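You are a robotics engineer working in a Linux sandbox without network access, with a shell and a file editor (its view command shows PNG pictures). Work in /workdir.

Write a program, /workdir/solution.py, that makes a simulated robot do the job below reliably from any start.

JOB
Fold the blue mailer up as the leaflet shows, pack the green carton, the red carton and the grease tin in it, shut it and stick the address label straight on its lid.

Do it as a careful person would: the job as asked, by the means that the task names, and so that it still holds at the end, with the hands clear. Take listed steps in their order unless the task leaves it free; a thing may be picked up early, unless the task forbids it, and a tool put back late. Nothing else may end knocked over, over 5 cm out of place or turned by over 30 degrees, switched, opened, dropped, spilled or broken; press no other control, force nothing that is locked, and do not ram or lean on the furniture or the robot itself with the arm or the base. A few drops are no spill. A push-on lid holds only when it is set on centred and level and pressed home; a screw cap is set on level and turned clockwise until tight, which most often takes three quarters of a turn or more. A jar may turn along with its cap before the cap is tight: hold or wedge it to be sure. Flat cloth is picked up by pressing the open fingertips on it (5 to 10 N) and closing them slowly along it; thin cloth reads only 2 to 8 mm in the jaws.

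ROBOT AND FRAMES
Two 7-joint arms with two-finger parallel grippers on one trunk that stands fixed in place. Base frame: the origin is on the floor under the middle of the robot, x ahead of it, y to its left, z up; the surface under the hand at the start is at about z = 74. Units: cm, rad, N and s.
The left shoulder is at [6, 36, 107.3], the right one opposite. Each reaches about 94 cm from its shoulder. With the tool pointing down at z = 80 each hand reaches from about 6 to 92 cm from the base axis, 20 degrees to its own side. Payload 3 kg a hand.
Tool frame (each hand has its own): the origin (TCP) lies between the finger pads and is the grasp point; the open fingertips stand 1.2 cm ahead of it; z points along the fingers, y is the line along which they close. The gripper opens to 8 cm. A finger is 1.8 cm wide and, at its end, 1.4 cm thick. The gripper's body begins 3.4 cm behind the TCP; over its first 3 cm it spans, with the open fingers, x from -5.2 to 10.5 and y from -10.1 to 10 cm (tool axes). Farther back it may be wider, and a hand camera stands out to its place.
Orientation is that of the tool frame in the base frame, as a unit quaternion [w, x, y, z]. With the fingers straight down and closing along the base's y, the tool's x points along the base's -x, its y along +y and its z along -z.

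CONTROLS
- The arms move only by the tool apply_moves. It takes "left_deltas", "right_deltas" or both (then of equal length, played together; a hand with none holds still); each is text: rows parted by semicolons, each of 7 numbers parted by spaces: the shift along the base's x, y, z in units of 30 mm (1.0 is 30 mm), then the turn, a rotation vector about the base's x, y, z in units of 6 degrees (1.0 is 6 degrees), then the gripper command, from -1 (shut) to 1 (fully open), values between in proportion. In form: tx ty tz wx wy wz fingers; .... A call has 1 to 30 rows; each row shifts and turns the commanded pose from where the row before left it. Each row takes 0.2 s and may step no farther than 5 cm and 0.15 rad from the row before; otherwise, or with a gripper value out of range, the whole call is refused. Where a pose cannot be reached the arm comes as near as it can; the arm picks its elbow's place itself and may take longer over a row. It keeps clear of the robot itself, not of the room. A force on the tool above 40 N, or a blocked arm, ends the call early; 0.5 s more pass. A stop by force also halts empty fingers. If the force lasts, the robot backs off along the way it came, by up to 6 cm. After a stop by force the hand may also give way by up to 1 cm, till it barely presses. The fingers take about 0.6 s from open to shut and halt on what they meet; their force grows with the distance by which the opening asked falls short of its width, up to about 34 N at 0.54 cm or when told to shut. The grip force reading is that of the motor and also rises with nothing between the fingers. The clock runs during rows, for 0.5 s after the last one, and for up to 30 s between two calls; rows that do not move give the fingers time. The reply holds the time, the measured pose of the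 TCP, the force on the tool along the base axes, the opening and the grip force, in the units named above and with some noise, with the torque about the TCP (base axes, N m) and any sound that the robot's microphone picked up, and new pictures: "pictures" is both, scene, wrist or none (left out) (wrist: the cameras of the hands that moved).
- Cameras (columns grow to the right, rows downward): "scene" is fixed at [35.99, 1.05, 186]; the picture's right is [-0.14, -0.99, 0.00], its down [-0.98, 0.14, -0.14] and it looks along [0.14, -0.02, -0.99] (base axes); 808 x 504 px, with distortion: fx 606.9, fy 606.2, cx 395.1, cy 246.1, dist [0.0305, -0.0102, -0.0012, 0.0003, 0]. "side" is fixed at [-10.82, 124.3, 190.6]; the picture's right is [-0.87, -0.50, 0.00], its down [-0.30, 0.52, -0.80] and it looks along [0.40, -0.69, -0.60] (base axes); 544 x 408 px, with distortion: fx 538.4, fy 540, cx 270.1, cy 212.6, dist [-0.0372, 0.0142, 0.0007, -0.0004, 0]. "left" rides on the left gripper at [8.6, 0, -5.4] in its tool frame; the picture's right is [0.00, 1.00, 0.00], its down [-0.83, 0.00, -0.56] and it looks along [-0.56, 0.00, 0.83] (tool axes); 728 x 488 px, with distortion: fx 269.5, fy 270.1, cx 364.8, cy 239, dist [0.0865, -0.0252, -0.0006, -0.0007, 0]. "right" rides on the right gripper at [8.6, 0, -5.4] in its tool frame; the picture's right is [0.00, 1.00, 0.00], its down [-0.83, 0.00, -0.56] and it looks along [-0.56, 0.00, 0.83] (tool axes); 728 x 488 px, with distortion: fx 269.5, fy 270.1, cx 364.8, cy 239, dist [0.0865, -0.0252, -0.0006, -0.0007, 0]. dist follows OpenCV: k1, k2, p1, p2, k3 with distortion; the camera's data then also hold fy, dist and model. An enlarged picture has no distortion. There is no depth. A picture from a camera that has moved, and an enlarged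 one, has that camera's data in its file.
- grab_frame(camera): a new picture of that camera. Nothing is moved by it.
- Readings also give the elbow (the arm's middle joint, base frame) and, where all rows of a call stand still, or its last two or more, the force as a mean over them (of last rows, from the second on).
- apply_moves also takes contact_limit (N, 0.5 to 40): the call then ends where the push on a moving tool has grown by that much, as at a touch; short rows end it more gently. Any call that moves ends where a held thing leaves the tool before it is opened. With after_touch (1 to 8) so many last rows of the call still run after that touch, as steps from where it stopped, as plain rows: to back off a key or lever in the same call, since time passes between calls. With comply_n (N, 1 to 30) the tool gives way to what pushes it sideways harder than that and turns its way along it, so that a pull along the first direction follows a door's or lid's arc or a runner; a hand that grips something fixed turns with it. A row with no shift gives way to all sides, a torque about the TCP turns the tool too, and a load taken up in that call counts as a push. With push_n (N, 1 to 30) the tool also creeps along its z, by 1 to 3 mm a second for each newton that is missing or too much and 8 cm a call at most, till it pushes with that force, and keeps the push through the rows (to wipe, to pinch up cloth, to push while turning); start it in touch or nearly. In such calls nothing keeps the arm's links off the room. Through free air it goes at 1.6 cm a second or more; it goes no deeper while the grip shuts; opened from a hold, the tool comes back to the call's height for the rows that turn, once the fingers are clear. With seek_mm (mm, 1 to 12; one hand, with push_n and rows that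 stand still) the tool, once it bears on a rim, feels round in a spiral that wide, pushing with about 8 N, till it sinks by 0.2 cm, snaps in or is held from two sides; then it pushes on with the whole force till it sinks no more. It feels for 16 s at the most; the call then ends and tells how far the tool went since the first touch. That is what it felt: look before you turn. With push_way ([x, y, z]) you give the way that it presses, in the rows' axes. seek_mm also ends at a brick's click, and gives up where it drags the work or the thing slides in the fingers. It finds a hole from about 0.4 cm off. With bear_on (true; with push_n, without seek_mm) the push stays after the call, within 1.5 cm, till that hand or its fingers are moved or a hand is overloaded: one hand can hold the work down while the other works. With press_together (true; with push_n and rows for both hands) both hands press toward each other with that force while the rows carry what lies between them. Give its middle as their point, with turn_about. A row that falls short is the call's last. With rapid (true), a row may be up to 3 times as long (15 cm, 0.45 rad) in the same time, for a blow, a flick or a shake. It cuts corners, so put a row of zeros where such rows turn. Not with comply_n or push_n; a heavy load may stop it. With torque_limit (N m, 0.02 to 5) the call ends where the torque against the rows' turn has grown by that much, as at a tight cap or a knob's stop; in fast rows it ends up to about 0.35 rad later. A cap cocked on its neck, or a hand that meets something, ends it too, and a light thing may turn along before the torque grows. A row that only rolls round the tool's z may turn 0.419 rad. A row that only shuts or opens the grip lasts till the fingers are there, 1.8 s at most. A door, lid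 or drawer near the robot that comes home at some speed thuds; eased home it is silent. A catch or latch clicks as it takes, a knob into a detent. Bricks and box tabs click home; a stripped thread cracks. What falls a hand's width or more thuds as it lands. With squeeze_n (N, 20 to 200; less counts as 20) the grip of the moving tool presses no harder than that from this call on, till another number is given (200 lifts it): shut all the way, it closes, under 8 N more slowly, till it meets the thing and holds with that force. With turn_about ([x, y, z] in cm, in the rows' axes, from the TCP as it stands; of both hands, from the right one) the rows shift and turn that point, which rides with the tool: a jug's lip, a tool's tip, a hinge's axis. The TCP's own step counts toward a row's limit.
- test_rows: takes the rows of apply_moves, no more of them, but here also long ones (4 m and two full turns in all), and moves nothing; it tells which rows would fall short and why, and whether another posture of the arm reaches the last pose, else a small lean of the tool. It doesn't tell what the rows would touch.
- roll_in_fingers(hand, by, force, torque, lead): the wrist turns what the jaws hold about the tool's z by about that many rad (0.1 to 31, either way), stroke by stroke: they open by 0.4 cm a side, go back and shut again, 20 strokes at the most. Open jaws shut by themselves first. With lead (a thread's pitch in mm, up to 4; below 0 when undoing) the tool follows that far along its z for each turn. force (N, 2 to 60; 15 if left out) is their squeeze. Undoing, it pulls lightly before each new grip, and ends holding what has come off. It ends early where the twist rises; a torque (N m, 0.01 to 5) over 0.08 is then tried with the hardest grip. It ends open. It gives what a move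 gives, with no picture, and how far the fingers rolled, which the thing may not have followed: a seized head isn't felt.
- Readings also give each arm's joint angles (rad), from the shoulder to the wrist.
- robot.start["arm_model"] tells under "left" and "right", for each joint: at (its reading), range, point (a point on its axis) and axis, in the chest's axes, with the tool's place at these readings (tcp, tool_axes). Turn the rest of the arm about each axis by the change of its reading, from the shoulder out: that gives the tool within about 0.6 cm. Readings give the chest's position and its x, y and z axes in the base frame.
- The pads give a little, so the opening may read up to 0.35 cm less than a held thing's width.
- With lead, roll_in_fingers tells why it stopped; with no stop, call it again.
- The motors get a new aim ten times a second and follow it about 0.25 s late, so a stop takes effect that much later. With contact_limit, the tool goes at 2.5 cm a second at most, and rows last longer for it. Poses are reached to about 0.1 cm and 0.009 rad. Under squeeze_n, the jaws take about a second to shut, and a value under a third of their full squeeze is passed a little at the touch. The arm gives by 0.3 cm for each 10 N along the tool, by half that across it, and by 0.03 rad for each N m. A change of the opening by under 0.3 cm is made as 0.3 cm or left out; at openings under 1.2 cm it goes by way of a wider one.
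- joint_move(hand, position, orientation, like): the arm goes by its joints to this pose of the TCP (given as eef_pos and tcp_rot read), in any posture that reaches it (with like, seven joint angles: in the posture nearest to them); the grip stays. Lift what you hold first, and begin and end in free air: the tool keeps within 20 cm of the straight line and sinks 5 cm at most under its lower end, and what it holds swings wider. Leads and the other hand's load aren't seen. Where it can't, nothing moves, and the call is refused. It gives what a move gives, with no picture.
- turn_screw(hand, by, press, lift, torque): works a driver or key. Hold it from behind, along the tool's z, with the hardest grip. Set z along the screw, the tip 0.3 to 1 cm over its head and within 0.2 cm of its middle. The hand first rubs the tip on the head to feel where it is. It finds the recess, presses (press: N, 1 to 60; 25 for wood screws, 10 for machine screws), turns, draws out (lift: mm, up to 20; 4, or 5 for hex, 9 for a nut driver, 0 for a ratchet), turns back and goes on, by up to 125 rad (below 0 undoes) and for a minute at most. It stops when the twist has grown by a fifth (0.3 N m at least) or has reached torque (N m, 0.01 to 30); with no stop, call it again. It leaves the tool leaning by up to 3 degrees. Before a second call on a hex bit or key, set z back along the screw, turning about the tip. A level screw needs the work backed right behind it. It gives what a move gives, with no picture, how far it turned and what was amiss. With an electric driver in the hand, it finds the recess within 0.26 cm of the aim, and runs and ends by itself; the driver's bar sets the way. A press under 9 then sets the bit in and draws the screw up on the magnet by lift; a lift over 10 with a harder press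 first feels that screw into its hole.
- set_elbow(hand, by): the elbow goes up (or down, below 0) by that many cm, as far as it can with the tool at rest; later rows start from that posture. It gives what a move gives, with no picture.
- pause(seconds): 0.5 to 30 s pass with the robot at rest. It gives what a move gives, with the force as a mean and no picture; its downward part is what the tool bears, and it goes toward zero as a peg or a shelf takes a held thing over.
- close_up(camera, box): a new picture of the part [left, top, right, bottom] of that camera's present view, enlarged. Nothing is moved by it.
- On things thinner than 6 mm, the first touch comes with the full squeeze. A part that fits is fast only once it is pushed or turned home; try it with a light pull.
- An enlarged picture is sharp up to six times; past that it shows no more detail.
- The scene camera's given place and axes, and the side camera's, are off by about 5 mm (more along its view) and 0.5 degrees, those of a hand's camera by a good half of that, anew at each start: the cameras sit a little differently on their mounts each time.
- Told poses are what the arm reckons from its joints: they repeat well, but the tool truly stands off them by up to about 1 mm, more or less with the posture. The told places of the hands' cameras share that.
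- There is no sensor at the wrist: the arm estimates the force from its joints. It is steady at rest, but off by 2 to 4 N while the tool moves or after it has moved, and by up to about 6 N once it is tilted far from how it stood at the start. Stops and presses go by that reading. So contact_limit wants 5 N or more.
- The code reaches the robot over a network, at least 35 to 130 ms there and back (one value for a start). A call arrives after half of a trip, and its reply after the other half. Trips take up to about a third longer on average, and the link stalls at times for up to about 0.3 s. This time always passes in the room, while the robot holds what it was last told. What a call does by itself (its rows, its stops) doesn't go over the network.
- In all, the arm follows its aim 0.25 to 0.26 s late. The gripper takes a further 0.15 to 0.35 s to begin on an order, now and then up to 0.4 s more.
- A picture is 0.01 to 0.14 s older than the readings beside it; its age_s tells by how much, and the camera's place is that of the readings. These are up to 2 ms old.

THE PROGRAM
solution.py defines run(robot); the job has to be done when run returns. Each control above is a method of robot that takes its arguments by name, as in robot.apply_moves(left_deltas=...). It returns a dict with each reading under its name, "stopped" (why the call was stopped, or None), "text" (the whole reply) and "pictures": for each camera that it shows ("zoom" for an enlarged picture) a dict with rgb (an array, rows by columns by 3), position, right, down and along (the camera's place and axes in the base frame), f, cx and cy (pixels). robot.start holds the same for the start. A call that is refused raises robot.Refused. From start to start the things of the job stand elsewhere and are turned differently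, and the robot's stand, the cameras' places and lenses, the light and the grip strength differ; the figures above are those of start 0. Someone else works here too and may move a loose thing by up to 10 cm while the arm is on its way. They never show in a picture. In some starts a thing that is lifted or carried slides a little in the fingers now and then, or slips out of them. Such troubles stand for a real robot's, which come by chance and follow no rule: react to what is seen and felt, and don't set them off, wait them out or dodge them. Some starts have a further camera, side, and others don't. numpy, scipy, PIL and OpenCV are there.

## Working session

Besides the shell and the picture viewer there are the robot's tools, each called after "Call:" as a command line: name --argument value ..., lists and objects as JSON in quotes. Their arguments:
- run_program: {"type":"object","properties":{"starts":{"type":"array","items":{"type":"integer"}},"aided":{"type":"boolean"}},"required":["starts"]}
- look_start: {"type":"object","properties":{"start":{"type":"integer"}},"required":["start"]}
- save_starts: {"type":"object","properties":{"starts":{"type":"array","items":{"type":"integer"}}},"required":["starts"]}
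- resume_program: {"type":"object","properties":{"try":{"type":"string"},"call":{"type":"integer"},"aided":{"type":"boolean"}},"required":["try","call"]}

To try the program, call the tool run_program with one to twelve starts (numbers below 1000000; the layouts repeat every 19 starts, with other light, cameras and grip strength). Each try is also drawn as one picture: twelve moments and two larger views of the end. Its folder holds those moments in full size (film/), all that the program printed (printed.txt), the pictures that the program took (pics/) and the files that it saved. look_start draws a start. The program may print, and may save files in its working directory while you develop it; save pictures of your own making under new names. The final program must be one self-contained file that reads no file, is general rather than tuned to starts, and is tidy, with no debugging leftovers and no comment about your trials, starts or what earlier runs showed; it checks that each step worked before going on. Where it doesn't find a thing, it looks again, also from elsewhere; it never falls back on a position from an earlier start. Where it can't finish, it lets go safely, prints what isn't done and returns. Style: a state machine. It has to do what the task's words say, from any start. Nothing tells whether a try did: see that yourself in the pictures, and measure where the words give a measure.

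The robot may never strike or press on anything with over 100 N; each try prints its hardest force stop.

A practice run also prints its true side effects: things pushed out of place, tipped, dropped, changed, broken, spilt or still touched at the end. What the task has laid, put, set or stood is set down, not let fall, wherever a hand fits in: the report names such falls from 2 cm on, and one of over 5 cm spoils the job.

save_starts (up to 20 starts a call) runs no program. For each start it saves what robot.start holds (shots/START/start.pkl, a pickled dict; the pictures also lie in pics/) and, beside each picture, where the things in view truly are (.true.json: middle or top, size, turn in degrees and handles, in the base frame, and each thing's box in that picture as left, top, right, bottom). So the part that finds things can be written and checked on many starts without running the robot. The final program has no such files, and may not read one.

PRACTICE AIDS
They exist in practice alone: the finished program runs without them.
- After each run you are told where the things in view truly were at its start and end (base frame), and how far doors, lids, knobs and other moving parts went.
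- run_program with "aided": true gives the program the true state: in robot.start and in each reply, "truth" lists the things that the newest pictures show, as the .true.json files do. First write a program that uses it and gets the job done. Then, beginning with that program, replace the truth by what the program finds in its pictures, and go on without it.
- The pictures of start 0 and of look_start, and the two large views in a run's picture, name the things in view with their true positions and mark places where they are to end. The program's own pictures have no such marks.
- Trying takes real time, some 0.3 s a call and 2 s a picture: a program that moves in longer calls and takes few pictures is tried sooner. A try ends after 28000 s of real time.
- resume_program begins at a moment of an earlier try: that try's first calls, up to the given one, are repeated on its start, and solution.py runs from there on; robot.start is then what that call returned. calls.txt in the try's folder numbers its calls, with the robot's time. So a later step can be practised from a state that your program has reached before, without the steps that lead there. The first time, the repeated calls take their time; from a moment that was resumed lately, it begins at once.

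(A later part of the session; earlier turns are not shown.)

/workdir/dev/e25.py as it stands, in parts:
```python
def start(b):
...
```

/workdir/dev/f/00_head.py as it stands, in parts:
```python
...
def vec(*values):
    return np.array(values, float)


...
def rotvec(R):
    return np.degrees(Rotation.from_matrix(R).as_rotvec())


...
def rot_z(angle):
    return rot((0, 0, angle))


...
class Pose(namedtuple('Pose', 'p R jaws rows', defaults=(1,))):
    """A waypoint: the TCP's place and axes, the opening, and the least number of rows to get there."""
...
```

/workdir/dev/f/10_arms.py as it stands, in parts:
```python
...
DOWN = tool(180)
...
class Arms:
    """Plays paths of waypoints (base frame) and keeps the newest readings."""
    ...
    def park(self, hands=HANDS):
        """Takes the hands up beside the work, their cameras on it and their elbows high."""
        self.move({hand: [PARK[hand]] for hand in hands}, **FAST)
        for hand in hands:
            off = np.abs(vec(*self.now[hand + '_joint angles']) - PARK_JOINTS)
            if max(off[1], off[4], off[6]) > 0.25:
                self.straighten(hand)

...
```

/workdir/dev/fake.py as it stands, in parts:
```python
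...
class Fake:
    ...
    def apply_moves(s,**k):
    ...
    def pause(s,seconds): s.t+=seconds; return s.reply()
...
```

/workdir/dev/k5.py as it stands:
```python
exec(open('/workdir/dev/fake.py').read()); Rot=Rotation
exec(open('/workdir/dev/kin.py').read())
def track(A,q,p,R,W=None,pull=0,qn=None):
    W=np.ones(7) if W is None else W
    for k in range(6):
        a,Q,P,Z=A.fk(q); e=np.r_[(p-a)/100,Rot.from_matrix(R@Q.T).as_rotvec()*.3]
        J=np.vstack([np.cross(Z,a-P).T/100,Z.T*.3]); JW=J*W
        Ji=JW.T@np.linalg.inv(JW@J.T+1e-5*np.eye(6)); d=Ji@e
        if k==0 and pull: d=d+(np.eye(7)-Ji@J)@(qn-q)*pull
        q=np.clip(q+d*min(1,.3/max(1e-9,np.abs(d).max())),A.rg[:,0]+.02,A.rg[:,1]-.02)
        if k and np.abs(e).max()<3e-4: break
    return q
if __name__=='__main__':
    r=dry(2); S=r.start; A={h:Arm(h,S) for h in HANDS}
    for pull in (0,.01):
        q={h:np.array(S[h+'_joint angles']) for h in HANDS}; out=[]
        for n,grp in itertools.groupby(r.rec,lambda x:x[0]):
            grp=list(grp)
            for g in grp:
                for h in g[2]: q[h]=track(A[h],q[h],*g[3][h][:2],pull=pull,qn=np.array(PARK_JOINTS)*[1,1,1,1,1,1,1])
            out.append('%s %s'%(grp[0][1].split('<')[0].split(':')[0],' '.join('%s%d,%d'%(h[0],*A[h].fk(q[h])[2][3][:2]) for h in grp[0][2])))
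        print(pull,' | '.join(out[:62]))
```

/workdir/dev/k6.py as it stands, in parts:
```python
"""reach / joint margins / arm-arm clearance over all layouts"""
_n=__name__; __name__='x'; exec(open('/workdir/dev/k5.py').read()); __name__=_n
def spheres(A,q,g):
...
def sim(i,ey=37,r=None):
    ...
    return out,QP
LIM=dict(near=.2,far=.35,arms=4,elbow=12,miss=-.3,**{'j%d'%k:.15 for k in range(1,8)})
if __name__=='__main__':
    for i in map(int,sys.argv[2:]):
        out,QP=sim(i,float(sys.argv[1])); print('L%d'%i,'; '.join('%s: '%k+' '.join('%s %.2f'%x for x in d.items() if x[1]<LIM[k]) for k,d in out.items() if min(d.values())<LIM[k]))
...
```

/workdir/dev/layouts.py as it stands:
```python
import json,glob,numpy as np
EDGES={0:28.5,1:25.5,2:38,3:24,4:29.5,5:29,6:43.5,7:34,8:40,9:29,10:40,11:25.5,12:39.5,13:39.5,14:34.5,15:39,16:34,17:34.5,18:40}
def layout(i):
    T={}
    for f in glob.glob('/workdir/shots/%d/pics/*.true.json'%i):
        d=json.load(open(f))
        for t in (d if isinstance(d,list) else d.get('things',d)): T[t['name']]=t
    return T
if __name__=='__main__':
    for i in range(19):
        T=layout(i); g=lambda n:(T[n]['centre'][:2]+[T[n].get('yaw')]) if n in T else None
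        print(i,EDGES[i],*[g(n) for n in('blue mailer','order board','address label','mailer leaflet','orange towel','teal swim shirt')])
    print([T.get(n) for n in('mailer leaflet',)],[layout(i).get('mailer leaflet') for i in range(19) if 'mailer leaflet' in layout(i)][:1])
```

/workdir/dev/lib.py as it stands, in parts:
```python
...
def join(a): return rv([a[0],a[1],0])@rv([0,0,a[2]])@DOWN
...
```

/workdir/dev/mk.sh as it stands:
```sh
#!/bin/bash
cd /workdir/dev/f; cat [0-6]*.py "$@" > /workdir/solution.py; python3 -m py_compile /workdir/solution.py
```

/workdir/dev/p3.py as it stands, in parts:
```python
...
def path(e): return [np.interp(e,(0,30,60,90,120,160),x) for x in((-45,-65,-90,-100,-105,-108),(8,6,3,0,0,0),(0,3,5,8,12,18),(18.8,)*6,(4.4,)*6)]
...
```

```bash
cd /workdir; python3 - <<'EOF'
s=open('dev/k6.py').read()
a=s.index("if __name__=='__main__':\n    for i")
s=s[:a]+'''def one(a): return sim(*a)
if __name__=='__main__':
    from multiprocessing import Pool
    Ls=list(map(int,sys.argv[2:])) or list(range(19))
    res=Pool(2).map(one,[(i,float(sys.argv[1])) for i in Ls])
    for k in LIM:
        agg={}
        for i,(out,QP) in zip(Ls,res):
            for n,v in out.get(k,{}).items():
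                if v<LIM[k]: agg.setdefault(n,[]).append((v,i))
        if agg: print(k.upper(),' '.join('%s %.2f[%s]'%(re.sub(r'^(\\w+)(:\\d+)@\\1$',r'\\1\\2',n),min(v)[0],','.join(str(i) for _,i in sorted(v)[:4])) for n,v in agg.items()))
    print(QP['left'].round(2).tolist())
'''
s=s.replace("near=.2,far=.35,arms=4,elbow=12","near=.1,far=.3,arms=2.2,elbow=9").replace("'j%d'%k:.15","'j%d'%k:.1")
open('dev/k6.py','w').write(s)
s=open('dev/k5.py').read()
s=s.replace("A.rg[:,0]+.02,A.rg[:,1]-.02)","np.maximum(A.rg[:,0]+.02,[-9,-9,-9,.55,-9,-9,-9]),A.rg[:,1]-.02)")
open('dev/k5.py','w').write(s)
EOF
export OMP_NUM_THREADS=1 OPENBLAS_NUM_THREADS=1; for e in 37 50; do echo "== $e"; python3 dev/k6.py $e; done
```

```text
== 37
NEAR approach:41@front_wall 0.02[1,11,12,9] front_wall:115 0.02[0,1,7,11] park:113@front_wall 0.02[11,1,0,7] front_wall:112 0.02[1,12,2] front_wall:114 0.02[1] approach:41@side_wall 0.03[1,3,11] pick:269@pack 0.02[1,3,11] pick:271@pack 0.02[1,3,11] pick:272@pack 0.02[1,3,11] pack:251 0.02[3,11,1] take_label:375 0.10[1] approach:41@square_up 0.08[3] take_front_wall:50@square_up 0.09[3]
FAR back_wall:141 0.08[6,7,8,16] stick_label:393 0.25[12]
ARMS lock_side:222@side_wall2 1.72[13,9,2,10] lock_side:224@side_wall2 1.78[13,9,2,10] lock_side:230@side_wall2 0.12[3,6,14,5] lock_side:232@side_wall2 0.13[3,6,14,5] wing:293 1.17[7,6,8,3] wing:297 1.44[7,6,8,3] crease_tuck:308 0.78[9,8,3,6] crease_tuck:310 0.78[9,8,3,6] crease_tuck:311 2.07[9,8,3,6] stick_label:399 -1.80[12,2,13,8] lock_side:233@side_wall2 1.21[3,6,14,5] front_wall:112 -1.85[6,13,16,5] front_wall:111 1.18[6] front_wall:114 -1.33[6]
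ELBOW approach:41@stick_label 8.40[8,2,13,4] stick_label:393 7.68[2,13,12,8] stick_label:395 6.98[2,12,13,8] stick_label:397 7.01[2,12,13,8] stick_label:398 7.10[2,12,13,8] stick_label:399 7.69[2,13,12,8] fold_ears:184@side_wall2 8.49[6,14,17,3] lock_side:230@side_wall2 7.81[3,11,6,5] lock_side:232@side_wall2 7.81[3,11,6,5] lock_side:233@side_wall2 8.52[3,6] lock_side:230@side_wall 8.96[15] lock_side:232@side_wall 8.96[15]
MISS front_wall:115 -10.76[1,11,7,17] take_label:375 -7.29[7,0,4,1] approach:41@front_wall -7.08[1] front_wall:114 -0.46[1] pick:269@pack -7.32[11,1,3] pick:271@pack -6.39[11,1,3] pick:272@pack -8.33[11,1,3] stick_label:399 -13.45[16,8,4,15] park:113@stick_label -20.27[12,16,18,15] pack:251 -4.46[11,3] take_label:379 -1.98[4] approach:41@stick_label -2.40[16,4,8,15] back_wall:141 -18.06[7,17,16,6] park:113@front_wall -1.70[11]
J1 park:113@stick_label 0.02[4]
J5 take_label:375 0.02[0,1,4,7] take_label:379 0.02[0,1,4,7] take_label:381 0.02[4,0,12,13] take_label:382 0.02[4,0,12,13]
J6 approach:41@stick_label 0.02[4,8,13,15] stick_label:399 0.02[2,4,8,12] park:113@stick_label 0.02[2,4,8,12]
J7 approach:41@stick_label 0.02[12,2] stick_label:393 0.02[12,2] stick_label:395 0.02[12,2] stick_label:397 0.02[12,2] stick_label:398 0.02[12,2] stick_label:399 0.03[12,2] approach:41@front_wall 0.02[18,6] front_wall:112 0.02[6,18] front_wall:114 0.02[6,18]
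[-0.1, -0.05, -0.05, 2.12, 0.41, 1.17, -1.91]
== 50
NEAR approach:41@front_wall 0.02[1,11,9,12] front_wall:115 0.02[1,11,0,7] front_wall:112 0.02[1] front_wall:114 0.02[1,11] park:113@front_wall 0.05[1,11] approach:41@side_wall 0.02[1,3,11] pick:269@pack 0.02[1,3,11] pick:271@pack 0.02[1,3,11] pick:272@pack 0.02[1,3,11] pack:251 0.02[3,11,1] take_label:375 0.03[1,11] approach:41@square_up 0.08[3] take_front_wall:50@square_up 0.08[3]
ARMS fold_ears:184@side_wall2 1.71[1,11,0,8] lock_side:233@side_wall2 -0.78[3,5,11,8] wing:293 1.30[3,1,11,7] wing:297 1.44[7,6,8,3] crease_tuck:308 -3.16[16,17,10,18] crease_tuck:310 -3.23[16,17,10,18] crease_tuck:311 -2.08[16,17,10,7] lock_side:224@side_wall2 2.12[15,12,2,1] lock_side:232@side_wall2 1.56[1,15]
ELBOW pack:254 7.47[2,11,12,1] pack:255 7.47[2,11,12,1] pack:256 7.62[2,12,11,1] stick_label:404 8.57[11,1] pack:251 8.76[2] approach:41@stick_label 5.62[5,9,11,17] stick_label:393 4.18[5,9,11,17] stick_label:395 3.80[5,9,11,17] stick_label:397 3.81[5,9,11,17] stick_label:398 3.86[5,9,11,17] stick_label:399 5.18[5,9,17,16] overhang:91 8.85[5] overhang:99 8.84[5] take_label:375 8.39[17]
MISS approach:41@overhang -11.08[7,6,8,17] overhang:91 -9.46[7,6,8,17] front_wall:111 -5.98[7,12,17,13] take_front_wall:50@back_wall -14.00[1,4,10,18] back_wall:134 -5.39[17,7,6,16] back_wall:135 -12.21[1,12,11,2] back_wall:139 -15.04[1,11,9,14] back_wall:141 -13.72[17,7,8,16] leave_front_wall:55@back_wall -14.66[1,11,9,0] fold_ears:184@side_wall -11.16[3,15,7,11] lock_side:222@side_wall -4.06[12,18,2,13] lock_side:224@side_wall -3.09[12,18,2,13] lock_side:230@side_wall -6.08[12,18,2,13] lock_side:232@side_wall -5.74[12,18,2,13] fold_ears:183@side_wall2 -8.64[7,17,14,6] fold_ears:184@side_wall2 -6.73[7,1,17,14] lock_side:222@side_wall2 -13.55[14,7,17,6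] lock_side:224@side_wall2 -13.39[14,7,17,6] lock_side:230@side_wall2 -18.83[14,7,17,6] lock_side:232@side_wall2 -18.92[14,7,17,6] lock_side:233@side_wall2 -16.15[14,7,17,6] carry:66@centre -3.16[3,11,1,5] pack:251 -4.47[11,18,13,12] pack:254 -2.60[18,13,12,8] pack:255 -0.88[13,18,12,8] wing:293 -0.65[12,2,13,15] approach:41@shut -8.33[12,2,13,15] fold_tuck:348@shut -6.74[12,2,13,15] shut:330 -0.53[11,1,0,5] approach:41@stick_label -30.30[12,2,18,13] stick_label:393 -15.05[12,2,18,13] stick_label:396 -15.76[12,2,18,15] stick_label:399 -12.73[12,2,3,18] stick_label:404 -6.90[12,2,18,13] approach:41@front_wall -12.66[1,7,12,17] front_wall:112 -6.61[1] front_wall:114 -20.45[11,1] front_wall:115 -27.77[11,1,7,12] leave_front_wall:57@back_wall -12.18[1,11,9] back_wall:144 -1.02[1,11] approach:41@side_wall -1.14[1] fold_ears:183@side_wall -4.68[12,18,2,13] pick:269@pack -7.04[11,1,3] pick:271@pack -6.11[11,1,3] pick:272@pack -8.33[11,1,3] approach:41@back_wall -3.37[12,2,18] park:113@stick_label -20.25[3,12,2,18] lock_side:225@side_wall2 -11.03[14,7,17,6] fold_ears:190@side_wall2 -4.17[14,7,17,6] lock_side:227@side_wall2 -10.01[14,7,17,6] overhang:99 -6.61[7,6] back_wall:133 -6.29[17,7,6,16] back_wall:145 -11.72[17,7,8,6] fold_ears:194@side_wall2 -1.85[14,7,17,6] raise_side:213@side_wall2 -4.25[14,7,17,6] take_label:375 -11.90[7,16,6,13] back_wall:138 -2.33[17,7] fold_ears:187@side_wall2 -1.30[14,17,7] take_front_wall:50@side_wall2 -3.46[12,10,9,14] approach:41@side_wall2 -4.91[12,10] back_wall:137 -0.76[12] lock_side:233@side_wall -1.46[12] take_label:382 -1.80[12] take_label:379 -2.23[16,13] raise_side:217@side_wall -2.77[14]
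J1 approach:41@overhang 0.02[0,2,6,7] overhang:91 0.02[0,1,2,4] overhang:99 0.02[0,1,2,6] approach:41@front_wall 0.02[2,7,10,12] front_wall:111 0.02[0,1,2,4] front_wall:115 0.02[2,7,11,12] take_front_wall:50@back_wall 0.02[0,1,2,3] back_wall:133 0.02[6,7,8,16] back_wall:134 0.02[0,3,5,6] back_wall:135 0.02[0,1,2,3] back_wall:137 0.02[12,2,18,11] back_wall:138 0.02[7,17,6,16] back_wall:139 0.02[0,1,3,4] back_wall:141 0.02[0,1,2,3] leave_front_wall:55@back_wall 0.02[0,1,3,4] leave_front_wall:57@back_wall 0.02[0,1,5,9] back_wall:144 0.02[1,11,0,5] back_wall:145 0.02[6,7,8,16] back_wall:150 0.03[11,1,0,5] fold_ears:183@side_wall 0.02[1,2,4,10] fold_ears:184@side_wall 0.02[0,1,2,3] fold_ears:187@side_wall 0.07[12,18,2,13] raise_side:217@side_wall 0.02[14,3,11,16] lock_side:222@side_wall 0.02[0,1,2,3] lock_side:224@side_wall 0.02[0,1,2,3] lock_side:225@side_wall 0.04[12,18,2,13] lock_side:227@side_wall 0.05[12,18,2,13] lock_side:230@side_wall 0.02[0,1,2,3] lock_side:232@side_wall 0.02[0,1,2,3] lock_side:233@side_wall 0.02[12,2,18,13] fold_ears:183@side_wall2 0.02[0,1,2,3] fold_ears:184@side_wall2 0.02[0,1,2,3] fold_ears:187@side_wall2 0.02[6,7,14,17] fold_ears:190@side_wall2 0.02[5,6,7,14] fold_ears:194@side_wall2 0.02[6,7,14,17] lock_side:222@side_wall2 0.02[0,1,2,3] lock_side:224@side_wall2 0.02[0,1,2,3] lock_side:225@side_wall2 0.02[3,5,6,7] lock_side:227@side_wall2 0.02[5,6,7,9] lock_side:230@side_wall2 0.02[0,1,2,3] lock_side:232@side_wall2 0.02[0,1,2,3] lock_side:233@side_wall2 0.02[0,3,5,6] carry:66@centre 0.02[0,1,2,3] leave_front_wall:55@centre 0.02[0,1,2,3] leave_front_wall:57@centre 0.05[12,2,15,13] pack:251 0.02[0,2,4,5] pack:254 0.02[0,2,4,5] pack:255 0.02[0,2,4,5] pack:256 0.02[13,18,12,8] wing:293 0.02[0,1,2,3] wing:297 0.06[12,2,18,15] approach:41@shut 0.02[0,1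,2,4] fold_tuck:348@shut 0.02[0,1,2,4] fold_tuck:350@shut 0.02[1,11,12,0] shut:330 0.02[0,1,5,9] shut:334 0.07[9,4,5,0] shut:338 0.05[9,5,4,0] shut:340 0.05[9,5,4,0] approach:41@stick_label 0.02[0,2,4,5] stick_label:393 0.02[0,1,2,3] stick_label:395 0.02[0,2,6,8] stick_label:396 0.02[0,1,2,3] stick_label:397 0.02[6,8,14,10] stick_label:398 0.03[6,0,14,10] stick_label:399 0.02[0,1,2,3] park:113@stick_label 0.02[2,12,13,15] stick_label:404 0.02[0,2,4,5] press_lid:366@stick_label 0.08[12,0,5,9] press_lid:368@stick_label 0.08[12,0,5,9] take_front_wall:50@centre 0.05[12,2,15,13] approach:41@back_wall 0.02[2,12,13,15] fold_ears:190@side_wall 0.07[12,2,18,13] carry:65@centre 0.06[12,2,15,13] pick:271@pack 0.04[13,2] pick:272@pack 0.05[13,2] raise_side:213@side_wall2 0.02[6,7,14,17] take_front_wall:50@side_wall2 0.02[7,9,10,12] carry:65@side_wall2 0.02[12,10,9,17] raise_side:209@side_wall2 0.04[14,7,17,6] raise_side:212@side_wall2 0.05[14,7,17,6] take_label:375 0.02[6] park:113@front_wall 0.08[7] back_wall:148 0.03[17,7] approach:41@side_wall2 0.02[10,12,9] carry:66@side_wall2 0.08[12,10,9] front_wall:114 0.02[11] fold_ears:194@side_wall 0.10[12] wing:292 0.08[12] pick:269@pack 0.09[13]
J2 lock_side:233@side_wall2 0.02[3,11,16,8] park:113@side_wall2 0.02[0,3,5,6] park:113@side_wall 0.02[2,12,18,13] raise_side:206@side_wall2 0.02[6,7,14,17] raise_side:207@side_wall2 0.02[6,7,14,17] raise_side:209@side_wall2 0.03[6,14,17,7] park:113@overhang 0.02[7,6] raise_side:205@side_wall2 0.02[14,17,7,6] overhang:99 0.02[7] lock_side:227@side_wall2 0.02[9] lock_side:233@side_wall 0.08[12] park:113@front_wall 0.02[14,17]
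J3 park:113@stick_label 0.07[11] take_label:382 0.02[12] approach:41@stick_label 0.02[12]
J5 take_label:375 0.02[1,7] take_label:379 0.02[1,7] take_label:381 0.05[7,1] take_label:382 0.06[7,1]
J6 approach:41@stick_label 0.02[3] stick_label:399 0.02[3] park:113@stick_label 0.02[3] take_label:375 0.02[13,16] take_label:379 0.02[13,16] take_label:381 0.02[16,13] take_label:382 0.03[16,13] stick_label:395 0.09[13] stick_label:397 0.09[13] stick_label:398 0.08[13]
J7 front_wall:112 0.02[0,2,3,4] front_wall:114 0.02[0,7,10,17] front_wall:115 0.04[0,7,17] approach:41@front_wall 0.02[3,4,7,16]
[1.35, -0.46, -1.38, 2.14, -0.07, 1.1, -1.55]
```

```bash
cd /workdir/dev/f; cat > x1.py <<'EOF'
def run(robot):
    print(robot.start['text'][-700:])
    r = robot.pause(seconds=.5); print(r['left_eef_pos'], r['left_force'], r['left_joint angles'])
    r = robot.apply_moves(left_deltas='0 0 0 0 0 0 0;0 0 0 0 0 0 0;0 0 0 0 0 0 0;0 0 0 0 0 0 0'); print(r['left_eef_pos'], r['left_force'], r['left_tcp_rot'])
EOF
../mk.sh x1.py; sed -n 160,163p /workdir/runs/092_start23/calls.txt
```

```text
160 364.8 s apply_moves
161 366.1 s apply_moves
162 369.3 s apply_moves
163 371.1 s apply_moves
```

Call:
resume_program --try "092_start23" --call 162

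```text
start 23: the program ran to its end; ended at 373 s after 2 calls; force stops 0; side effects: none; picture: runs/093_start23/film.png
truly, at the start (base frame, cm): blue mailer middle [41.6, -3.1, 74.1], turned -74.0 degrees; green carton middle [48.9, 30.4, 75.6], turned 96.0 degrees; blue mailer inside top [42.0, -3.0, 74.3], turned -74.0 degrees; red carton middle [56.7, 31.2, 75.6], turned 96.0 degrees; grease tin middle [64.2, 32.0, 75.6], turned 96.0 degrees; address label middle [45.9, -39.8, 81.5], turned -90.0 degrees; blue mailer right back ear middle [53.6, -12.1, 74.1], turned to 0.0 degrees (shut 90.0, open 0.0); blue mailer right lid wing middle [62.1, -8.8, 74.1], turned to 0.0 degrees (shut 90.0, open 0.0); blue mailer right wall top middle [46.5, -19.5, 74.1], turned to 0.0 degrees (shut 90.0, open 0.0); blue mailer right inner wall middle [47.5, -23.1, 74.1], turned to 0.0 degrees (shut 90.0, open 0.0); order board middle [56.9, 31.3, 74.4], turned 96.0 degrees; blue mailer right outer wall middle [45.4, -15.8, 74.1], turned to -0.0 degrees (shut 90.0, open 0.0); blue mailer lid middle [59.0, 2.0, 74.1], turned to -0.0 degrees (shut 90.0, open 0.0); blue mailer back wall middle [50.4, -0.5, 74.1], turned to -0.0 degrees (shut 90.0, open 0.0); blue mailer left lid wing middle [55.8, 12.8, 74.1], turned to 0.0 degrees (shut 90.0, open 0.0); label feeder middle [50.2, -39.8, 77.7], turned -90.0 degrees
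truly, at the end (base frame, cm): blue mailer middle [57.5, 0.6, 74.1], turned -90.0 degrees; green carton middle [48.9, 30.4, 75.6], turned 96.0 degrees; blue mailer inside top [57.9, 0.6, 74.3], turned -90.0 degrees; red carton middle [56.7, 31.2, 75.6], turned 96.0 degrees; grease tin middle [64.2, 32.0, 75.6], turned 96.0 degrees; address label middle [45.9, -39.8, 81.5], turned -90.0 degrees; blue mailer front wall middle [51.9, 0.6, 77.6], turned to 90.6 degrees (shut 90.0, open 0.0); blue mailer left front ear middle [54.4, 10.1, 77.4], turned to 89.5 degrees (shut 90.0, open 0.0); blue mailer left wall top middle [57.5, 10.1, 81.0], turned to 92.1 degrees (shut 90.0, open 0.0); blue mailer left inner wall middle [57.5, 9.7, 77.6], turned to 87.3 degrees (shut 90.0, open 0.0); blue mailer left outer wall middle [57.5, 10.4, 77.6], turned to 89.6 degrees (shut 90.0, open 0.0); blue mailer left back ear middle [60.7, 10.1, 77.5], turned to 89.5 degrees (shut 90.0, open 0.0); blue mailer back wall middle [63.2, 0.6, 77.6], turned to 89.5 degrees (shut 90.0, open 0.0); blue mailer lid middle [63.3, 0.6, 86.5], turned to 0.3 degrees (shut 90.0, open 0.0); blue mailer left lid wing middle [63.3, 11.8, 86.5], turned to 0.0 degrees (shut 90.0, open 0.0); blue mailer right front ear middle [54.4, -8.9, 77.4], turned to 89.5 degrees (shut 90.0, open 0.0)
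truly, parts that move: blue mailer right back ear turns from 90 (shut) to 0 (open) degrees: 0 at the start, -1.2 to 145.5 on the way, 89.5 at the end; blue mailer right lid wing turns from 90 (shut) to 0 (open) degrees: 0 at the start, 0 to 6.7 on the way, 1.4 at the end; blue mailer right wall top turns from 90 (shut) to 0 (open) degrees: 0 at the start, 0 to 99.3 on the way, 93 at the end; blue mailer right inner wall turns from 90 (shut) to 0 (open) degrees: 0 at the start, 0 to 108.7 on the way, 86.4 at the end; blue mailer right outer wall turns from 90 (shut) to 0 (open) degrees: -0 at the start, -0 to 90.4 on the way, 89.6 at the end; blue mailer lid turns from 90 (shut) to 0 (open) degrees: -0 at the start, -0 to 12.6 on the way, 0.3 at the end; blue mailer back wall turns from 90 (shut) to 0 (open) degrees: -0 at the start, -0 to 90.3 on the way, 89.5 at the end; blue mailer left lid wing turns from 90 (shut) to 0 (open) degrees: 0 at the start, 0 to 0.1 on the way, 0 at the end
2, 0.7, -0.088]
left_force: [-5.8, 2.4, 25.6]
left_torque: [0.13, 0.3, -0.14]
left_opening: 0.26
left_grip_force: 36.8
left_joint angles: [0.721, 0.454, -0.115, 2.248, 0.757, 0.375, -1.651]
left_elbow: [22.59, 22.71, 132.09]
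right_eef_pos: [57.95, -37.99, 108.02]
right_tcp_rot: [-0.134, 0.695, -0.693, -0.136]
right_force: [-0.5, -0.5, -1.3]
right_torque: [0.37, 0.0, -0.13]
right_opening: 4.54
right_grip_force: 0.0
right_joint angles: [-0.253, -0.051, 0.093, 2.115, 0.417, 1.178, -1.916]
right_elbow: [12.62, -36.89, 139.31]
left joints allow a turn about the tool's z of: [3.316, -4.014]
chest position: [-0.07, 0.01, 107.29]
chest axes: [[1.0, 0.0, 0.0006], [0.0, 1.0, 0.0], [-0.0006, 0.0, 1.0]]
[51.93, 5.49, 80.91] [-5.4, 2.2, 25.3] [0.721, 0.454, -0.113, 2.248, 0.759, 0.374, -1.653]
[51.94, 5.48, 80.92] [0.0, 0.5, 0.1] [0.096, 0.701, 0.701, -0.087]
```

```bash
cd /workdir/dev/f; cat > x1.py <<'EOF'
def run(robot):
    A = Arms(robot); A.park()
    def test(poses):
        last = A.aim['left']; rows = []
        for p in poses:
            rows.append(' '.join('%.4f' % v for v in (*(p.p - last.p) / 3, *rotvec(p.R @ last.R.T) / 6, 0))); last = p
        return robot.test_rows(left_deltas=';'.join(rows))['text']
    print(test([Pose(vec(30, 36, 88), DOWN, 4)]))
    for yaw in (0, -90):
        for y in (29, 38):
            for z in (77, 83, 90):
                out = []
                for x in (36, 34, 32, 30, 28, 26):
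                    R = rot_z(yaw) @ DOWN
                    t = test([Pose(vec(42, y, 90), R, 4), Pose(vec(x, y, max(z, 83)), R, 4), Pose(vec(x, y, z), R, 4)])
                    m = re.findall(r'short by ([\d.]+)', t); out.append(m[-1] if m else 'ok')
                print(yaw, y, z, out)
EOF
../mk.sh x1.py; cd /workdir; python3 - <<'EOF'
import sys; sys.path.insert(0,'dev')
from layouts import layout
for i in range(19):
    T=layout(i); print(i,[(n[0:3],T[n]['centre'][:2],T[n]['yaw']) for n in ('green carton','grease tin') if n in T and T[n]['centre'][0]<45], end=' ')
EOF
```

```text
0 [] 1 [('gre', [33.7, 29.2], -87.0)] 2 [] 3 [('gre', [35.1, 38.7], -81.0)] 4 [] 5 [] 6 [] 7 [] 8 [] 9 [('gre', [39.9, 33.9], -85.0)] 10 [] 11 [('gre', [32.9, 35.2], -94.0)] 12 [] 13 [] 14 [] 15 [] 16 [] 17 [] 18 [] 
```

Call:
run_program --starts '[20]' --aided true

```text
start 20: the program ran to its end; ended at 9 s after 74 calls; force stops 0; side effects: none; picture: runs/094_start20/film.png
truly, at the start (base frame, cm): blue mailer middle [43.3, -1.0, 74.1], turned -92.0 degrees; green carton middle [49.1, 29.9, 75.6], turned -87.0 degrees; blue mailer inside top [43.7, -1.0, 74.3], turned -92.0 degrees; red carton middle [41.3, 29.6, 75.6], turned -87.0 degrees; grease tin middle [33.7, 29.2, 75.6], turned -87.0 degrees; address label middle [39.4, -39.8, 81.5], turned -73.0 degrees; blue mailer left inner wall middle [44.2, 19.8, 74.1], turned to 0.0 degrees (shut 90.0, open 0.0); order board middle [41.1, 29.6, 74.4], turned -87.0 degrees; blue mailer left wall top middle [44.0, 16.0, 74.1], turned to 0.0 degrees (shut 90.0, open 0.0); blue mailer left outer wall middle [43.9, 12.3, 74.1], turned to -0.0 degrees (shut 90.0, open 0.0); blue mailer left back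 ear middle [52.8, 10.6, 74.1], turned to 0.0 degrees (shut 90.0, open 0.0); blue mailer left lid wing middle [61.8, 9.5, 74.1], turned to 0.0 degrees (shut 90.0, open 0.0); blue mailer right lid wing middle [60.9, -13.0, 74.1], turned to 0.0 degrees (shut 90.0, open 0.0); blue mailer left front ear middle [34.9, 11.3, 74.1], turned to -0.0 degrees (shut 90.0, open 0.0); blue mailer right back ear middle [51.8, -13.4, 74.1], turned to 0.0 degrees (shut 90.0, open 0.0); blue mailer lid middle [61.3, -1.8, 74.1], turned to -0.0 degrees (shut 90.0, open 0.0)
truly, at the end (base frame, cm): blue mailer middle [43.3, -1.0, 74.1], turned -92.0 degrees; green carton middle [49.1, 29.9, 75.6], turned -87.0 degrees; blue mailer inside top [43.7, -1.0, 74.3], turned -92.0 degrees; red carton middle [41.3, 29.6, 75.6], turned -87.0 degrees; grease tin middle [33.7, 29.2, 75.6], turned -87.0 degrees; address label middle [39.4, -39.8, 81.5], turned -73.0 degrees; label feeder middle [43.5, -38.6, 77.7], turned -73.0 degrees; orange towel middle [59.7, 51.0, 75.9], its own corners [[56.8, 46.2, 74.3], [51.1, 54.6, 74.3], [54.7, 55.9, 78.0], [72.1, 42.6, 74.3]], 36% lying open; order board middle [41.1, 29.6, 74.4], turned -87.0 degrees; teal swim shirt middle [63.7, -62.9, 77.2], its own corners (two of the hem, then the upper outer ends) [[71.6, -62.4, 74.1], [64.4, -63.3, 74.1], [58.8, -53.1, 74.1], [69.2, -70.6, 74.1]], the middle of its top edge [55.3, -60.7, 74.5], 21% lying open; blue mailer right inner wall middle [42.4, -21.8, 74.1], turned to 0.0 degrees (shut 90.0, open 0.0); blue mailer left inner wall middle [44.2, 19.8, 74.1], turned to 0.0 degrees (shut 90.0, open 0.0); blue mailer right lid wing middle [60.9, -13.0, 74.1], turned to 0.0 degrees (shut 90.0, open 0.0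); blue mailer right wall top middle [42.6, -18.1, 74.1], turned to 0.0 degrees (shut 90.0, open 0.0); blue mailer right back ear middle [51.8, -13.4, 74.1], turned to 0.0 degrees (shut 90.0, open 0.0); blue mailer left wall top middle [44.0, 16.0, 74.1], turned to 0.0 degrees (shut 90.0, open 0.0)
truly, parts that move: blue mailer left inner wall turns from 90 (shut) to 0 (open) degrees: 0 at the start, 0 to 0 on the way, 0 at the end; blue mailer left wall top turns from 90 (shut) to 0 (open) degrees: 0 at the start, 0 to 0 on the way, 0 at the end; blue mailer left outer wall turns from 90 (shut) to 0 (open) degrees: -0 at the start, -0 to -0 on the way, -0 at the end; blue mailer left back ear turns from 90 (shut) to 0 (open) degrees: 0 at the start, 0 to 0 on the way, 0 at the end; blue mailer left lid wing turns from 90 (shut) to 0 (open) degrees: 0 at the start, 0 to 0 on the way, 0 at the end; blue mailer right lid wing turns from 90 (shut) to 0 (open) degrees: 0 at the start, 0 to 0 on the way, 0 at the end; blue mailer left front ear turns from 90 (shut) to 0 (open) degrees: -0 at the start, -0 to -0 on the way, -0 at the end; blue mailer right back ear turns from 90 (shut) to 0 (open) degrees: 0 at the start, 0 to 0 on the way, 0 at the end
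left hand would fall short: row 1 (row 1: joint 4 at its end (1 is at the shoulder); short by 2.8 cm and 0.122 rad; another posture of the arm reaches the last pose)
0 29 77 ['ok', 'ok', 'ok', '0.7', '3.0', '5.3']
0 29 83 ['ok', 'ok', 'ok', '0.7', '3.0', '5.3']
0 29 90 ['ok', 'ok', 'ok', '0.6', '2.9', '4.6']
0 38 77 ['ok', 'ok', 'ok', '1.9', '4.4', '6.4']
0 38 83 ['ok', 'ok', 'ok', '1.9', '4.4', '6.4']
0 38 90 ['ok', 'ok', 'ok', '1.6', '3.5', '5.6']
-90 29 77 ['ok', 'ok', 'ok', '0.7', '3.0', '5.3']
-90 29 83 ['ok', 'ok', 'ok', '0.7', '3.0', '5.3']
-90 29 90 ['ok', 'ok', 'ok', '0.6', '2.9', '4.6']
-90 38 77 ['ok', 'ok', 'ok', '1.9', '4.4', '6.4']
-90 38 83 ['ok', 'ok', 'ok', '1.9', '4.4', '6.4']
-90 38 90 ['ok', 'ok', 'ok', '1.6', '5.2', '5.6']
```

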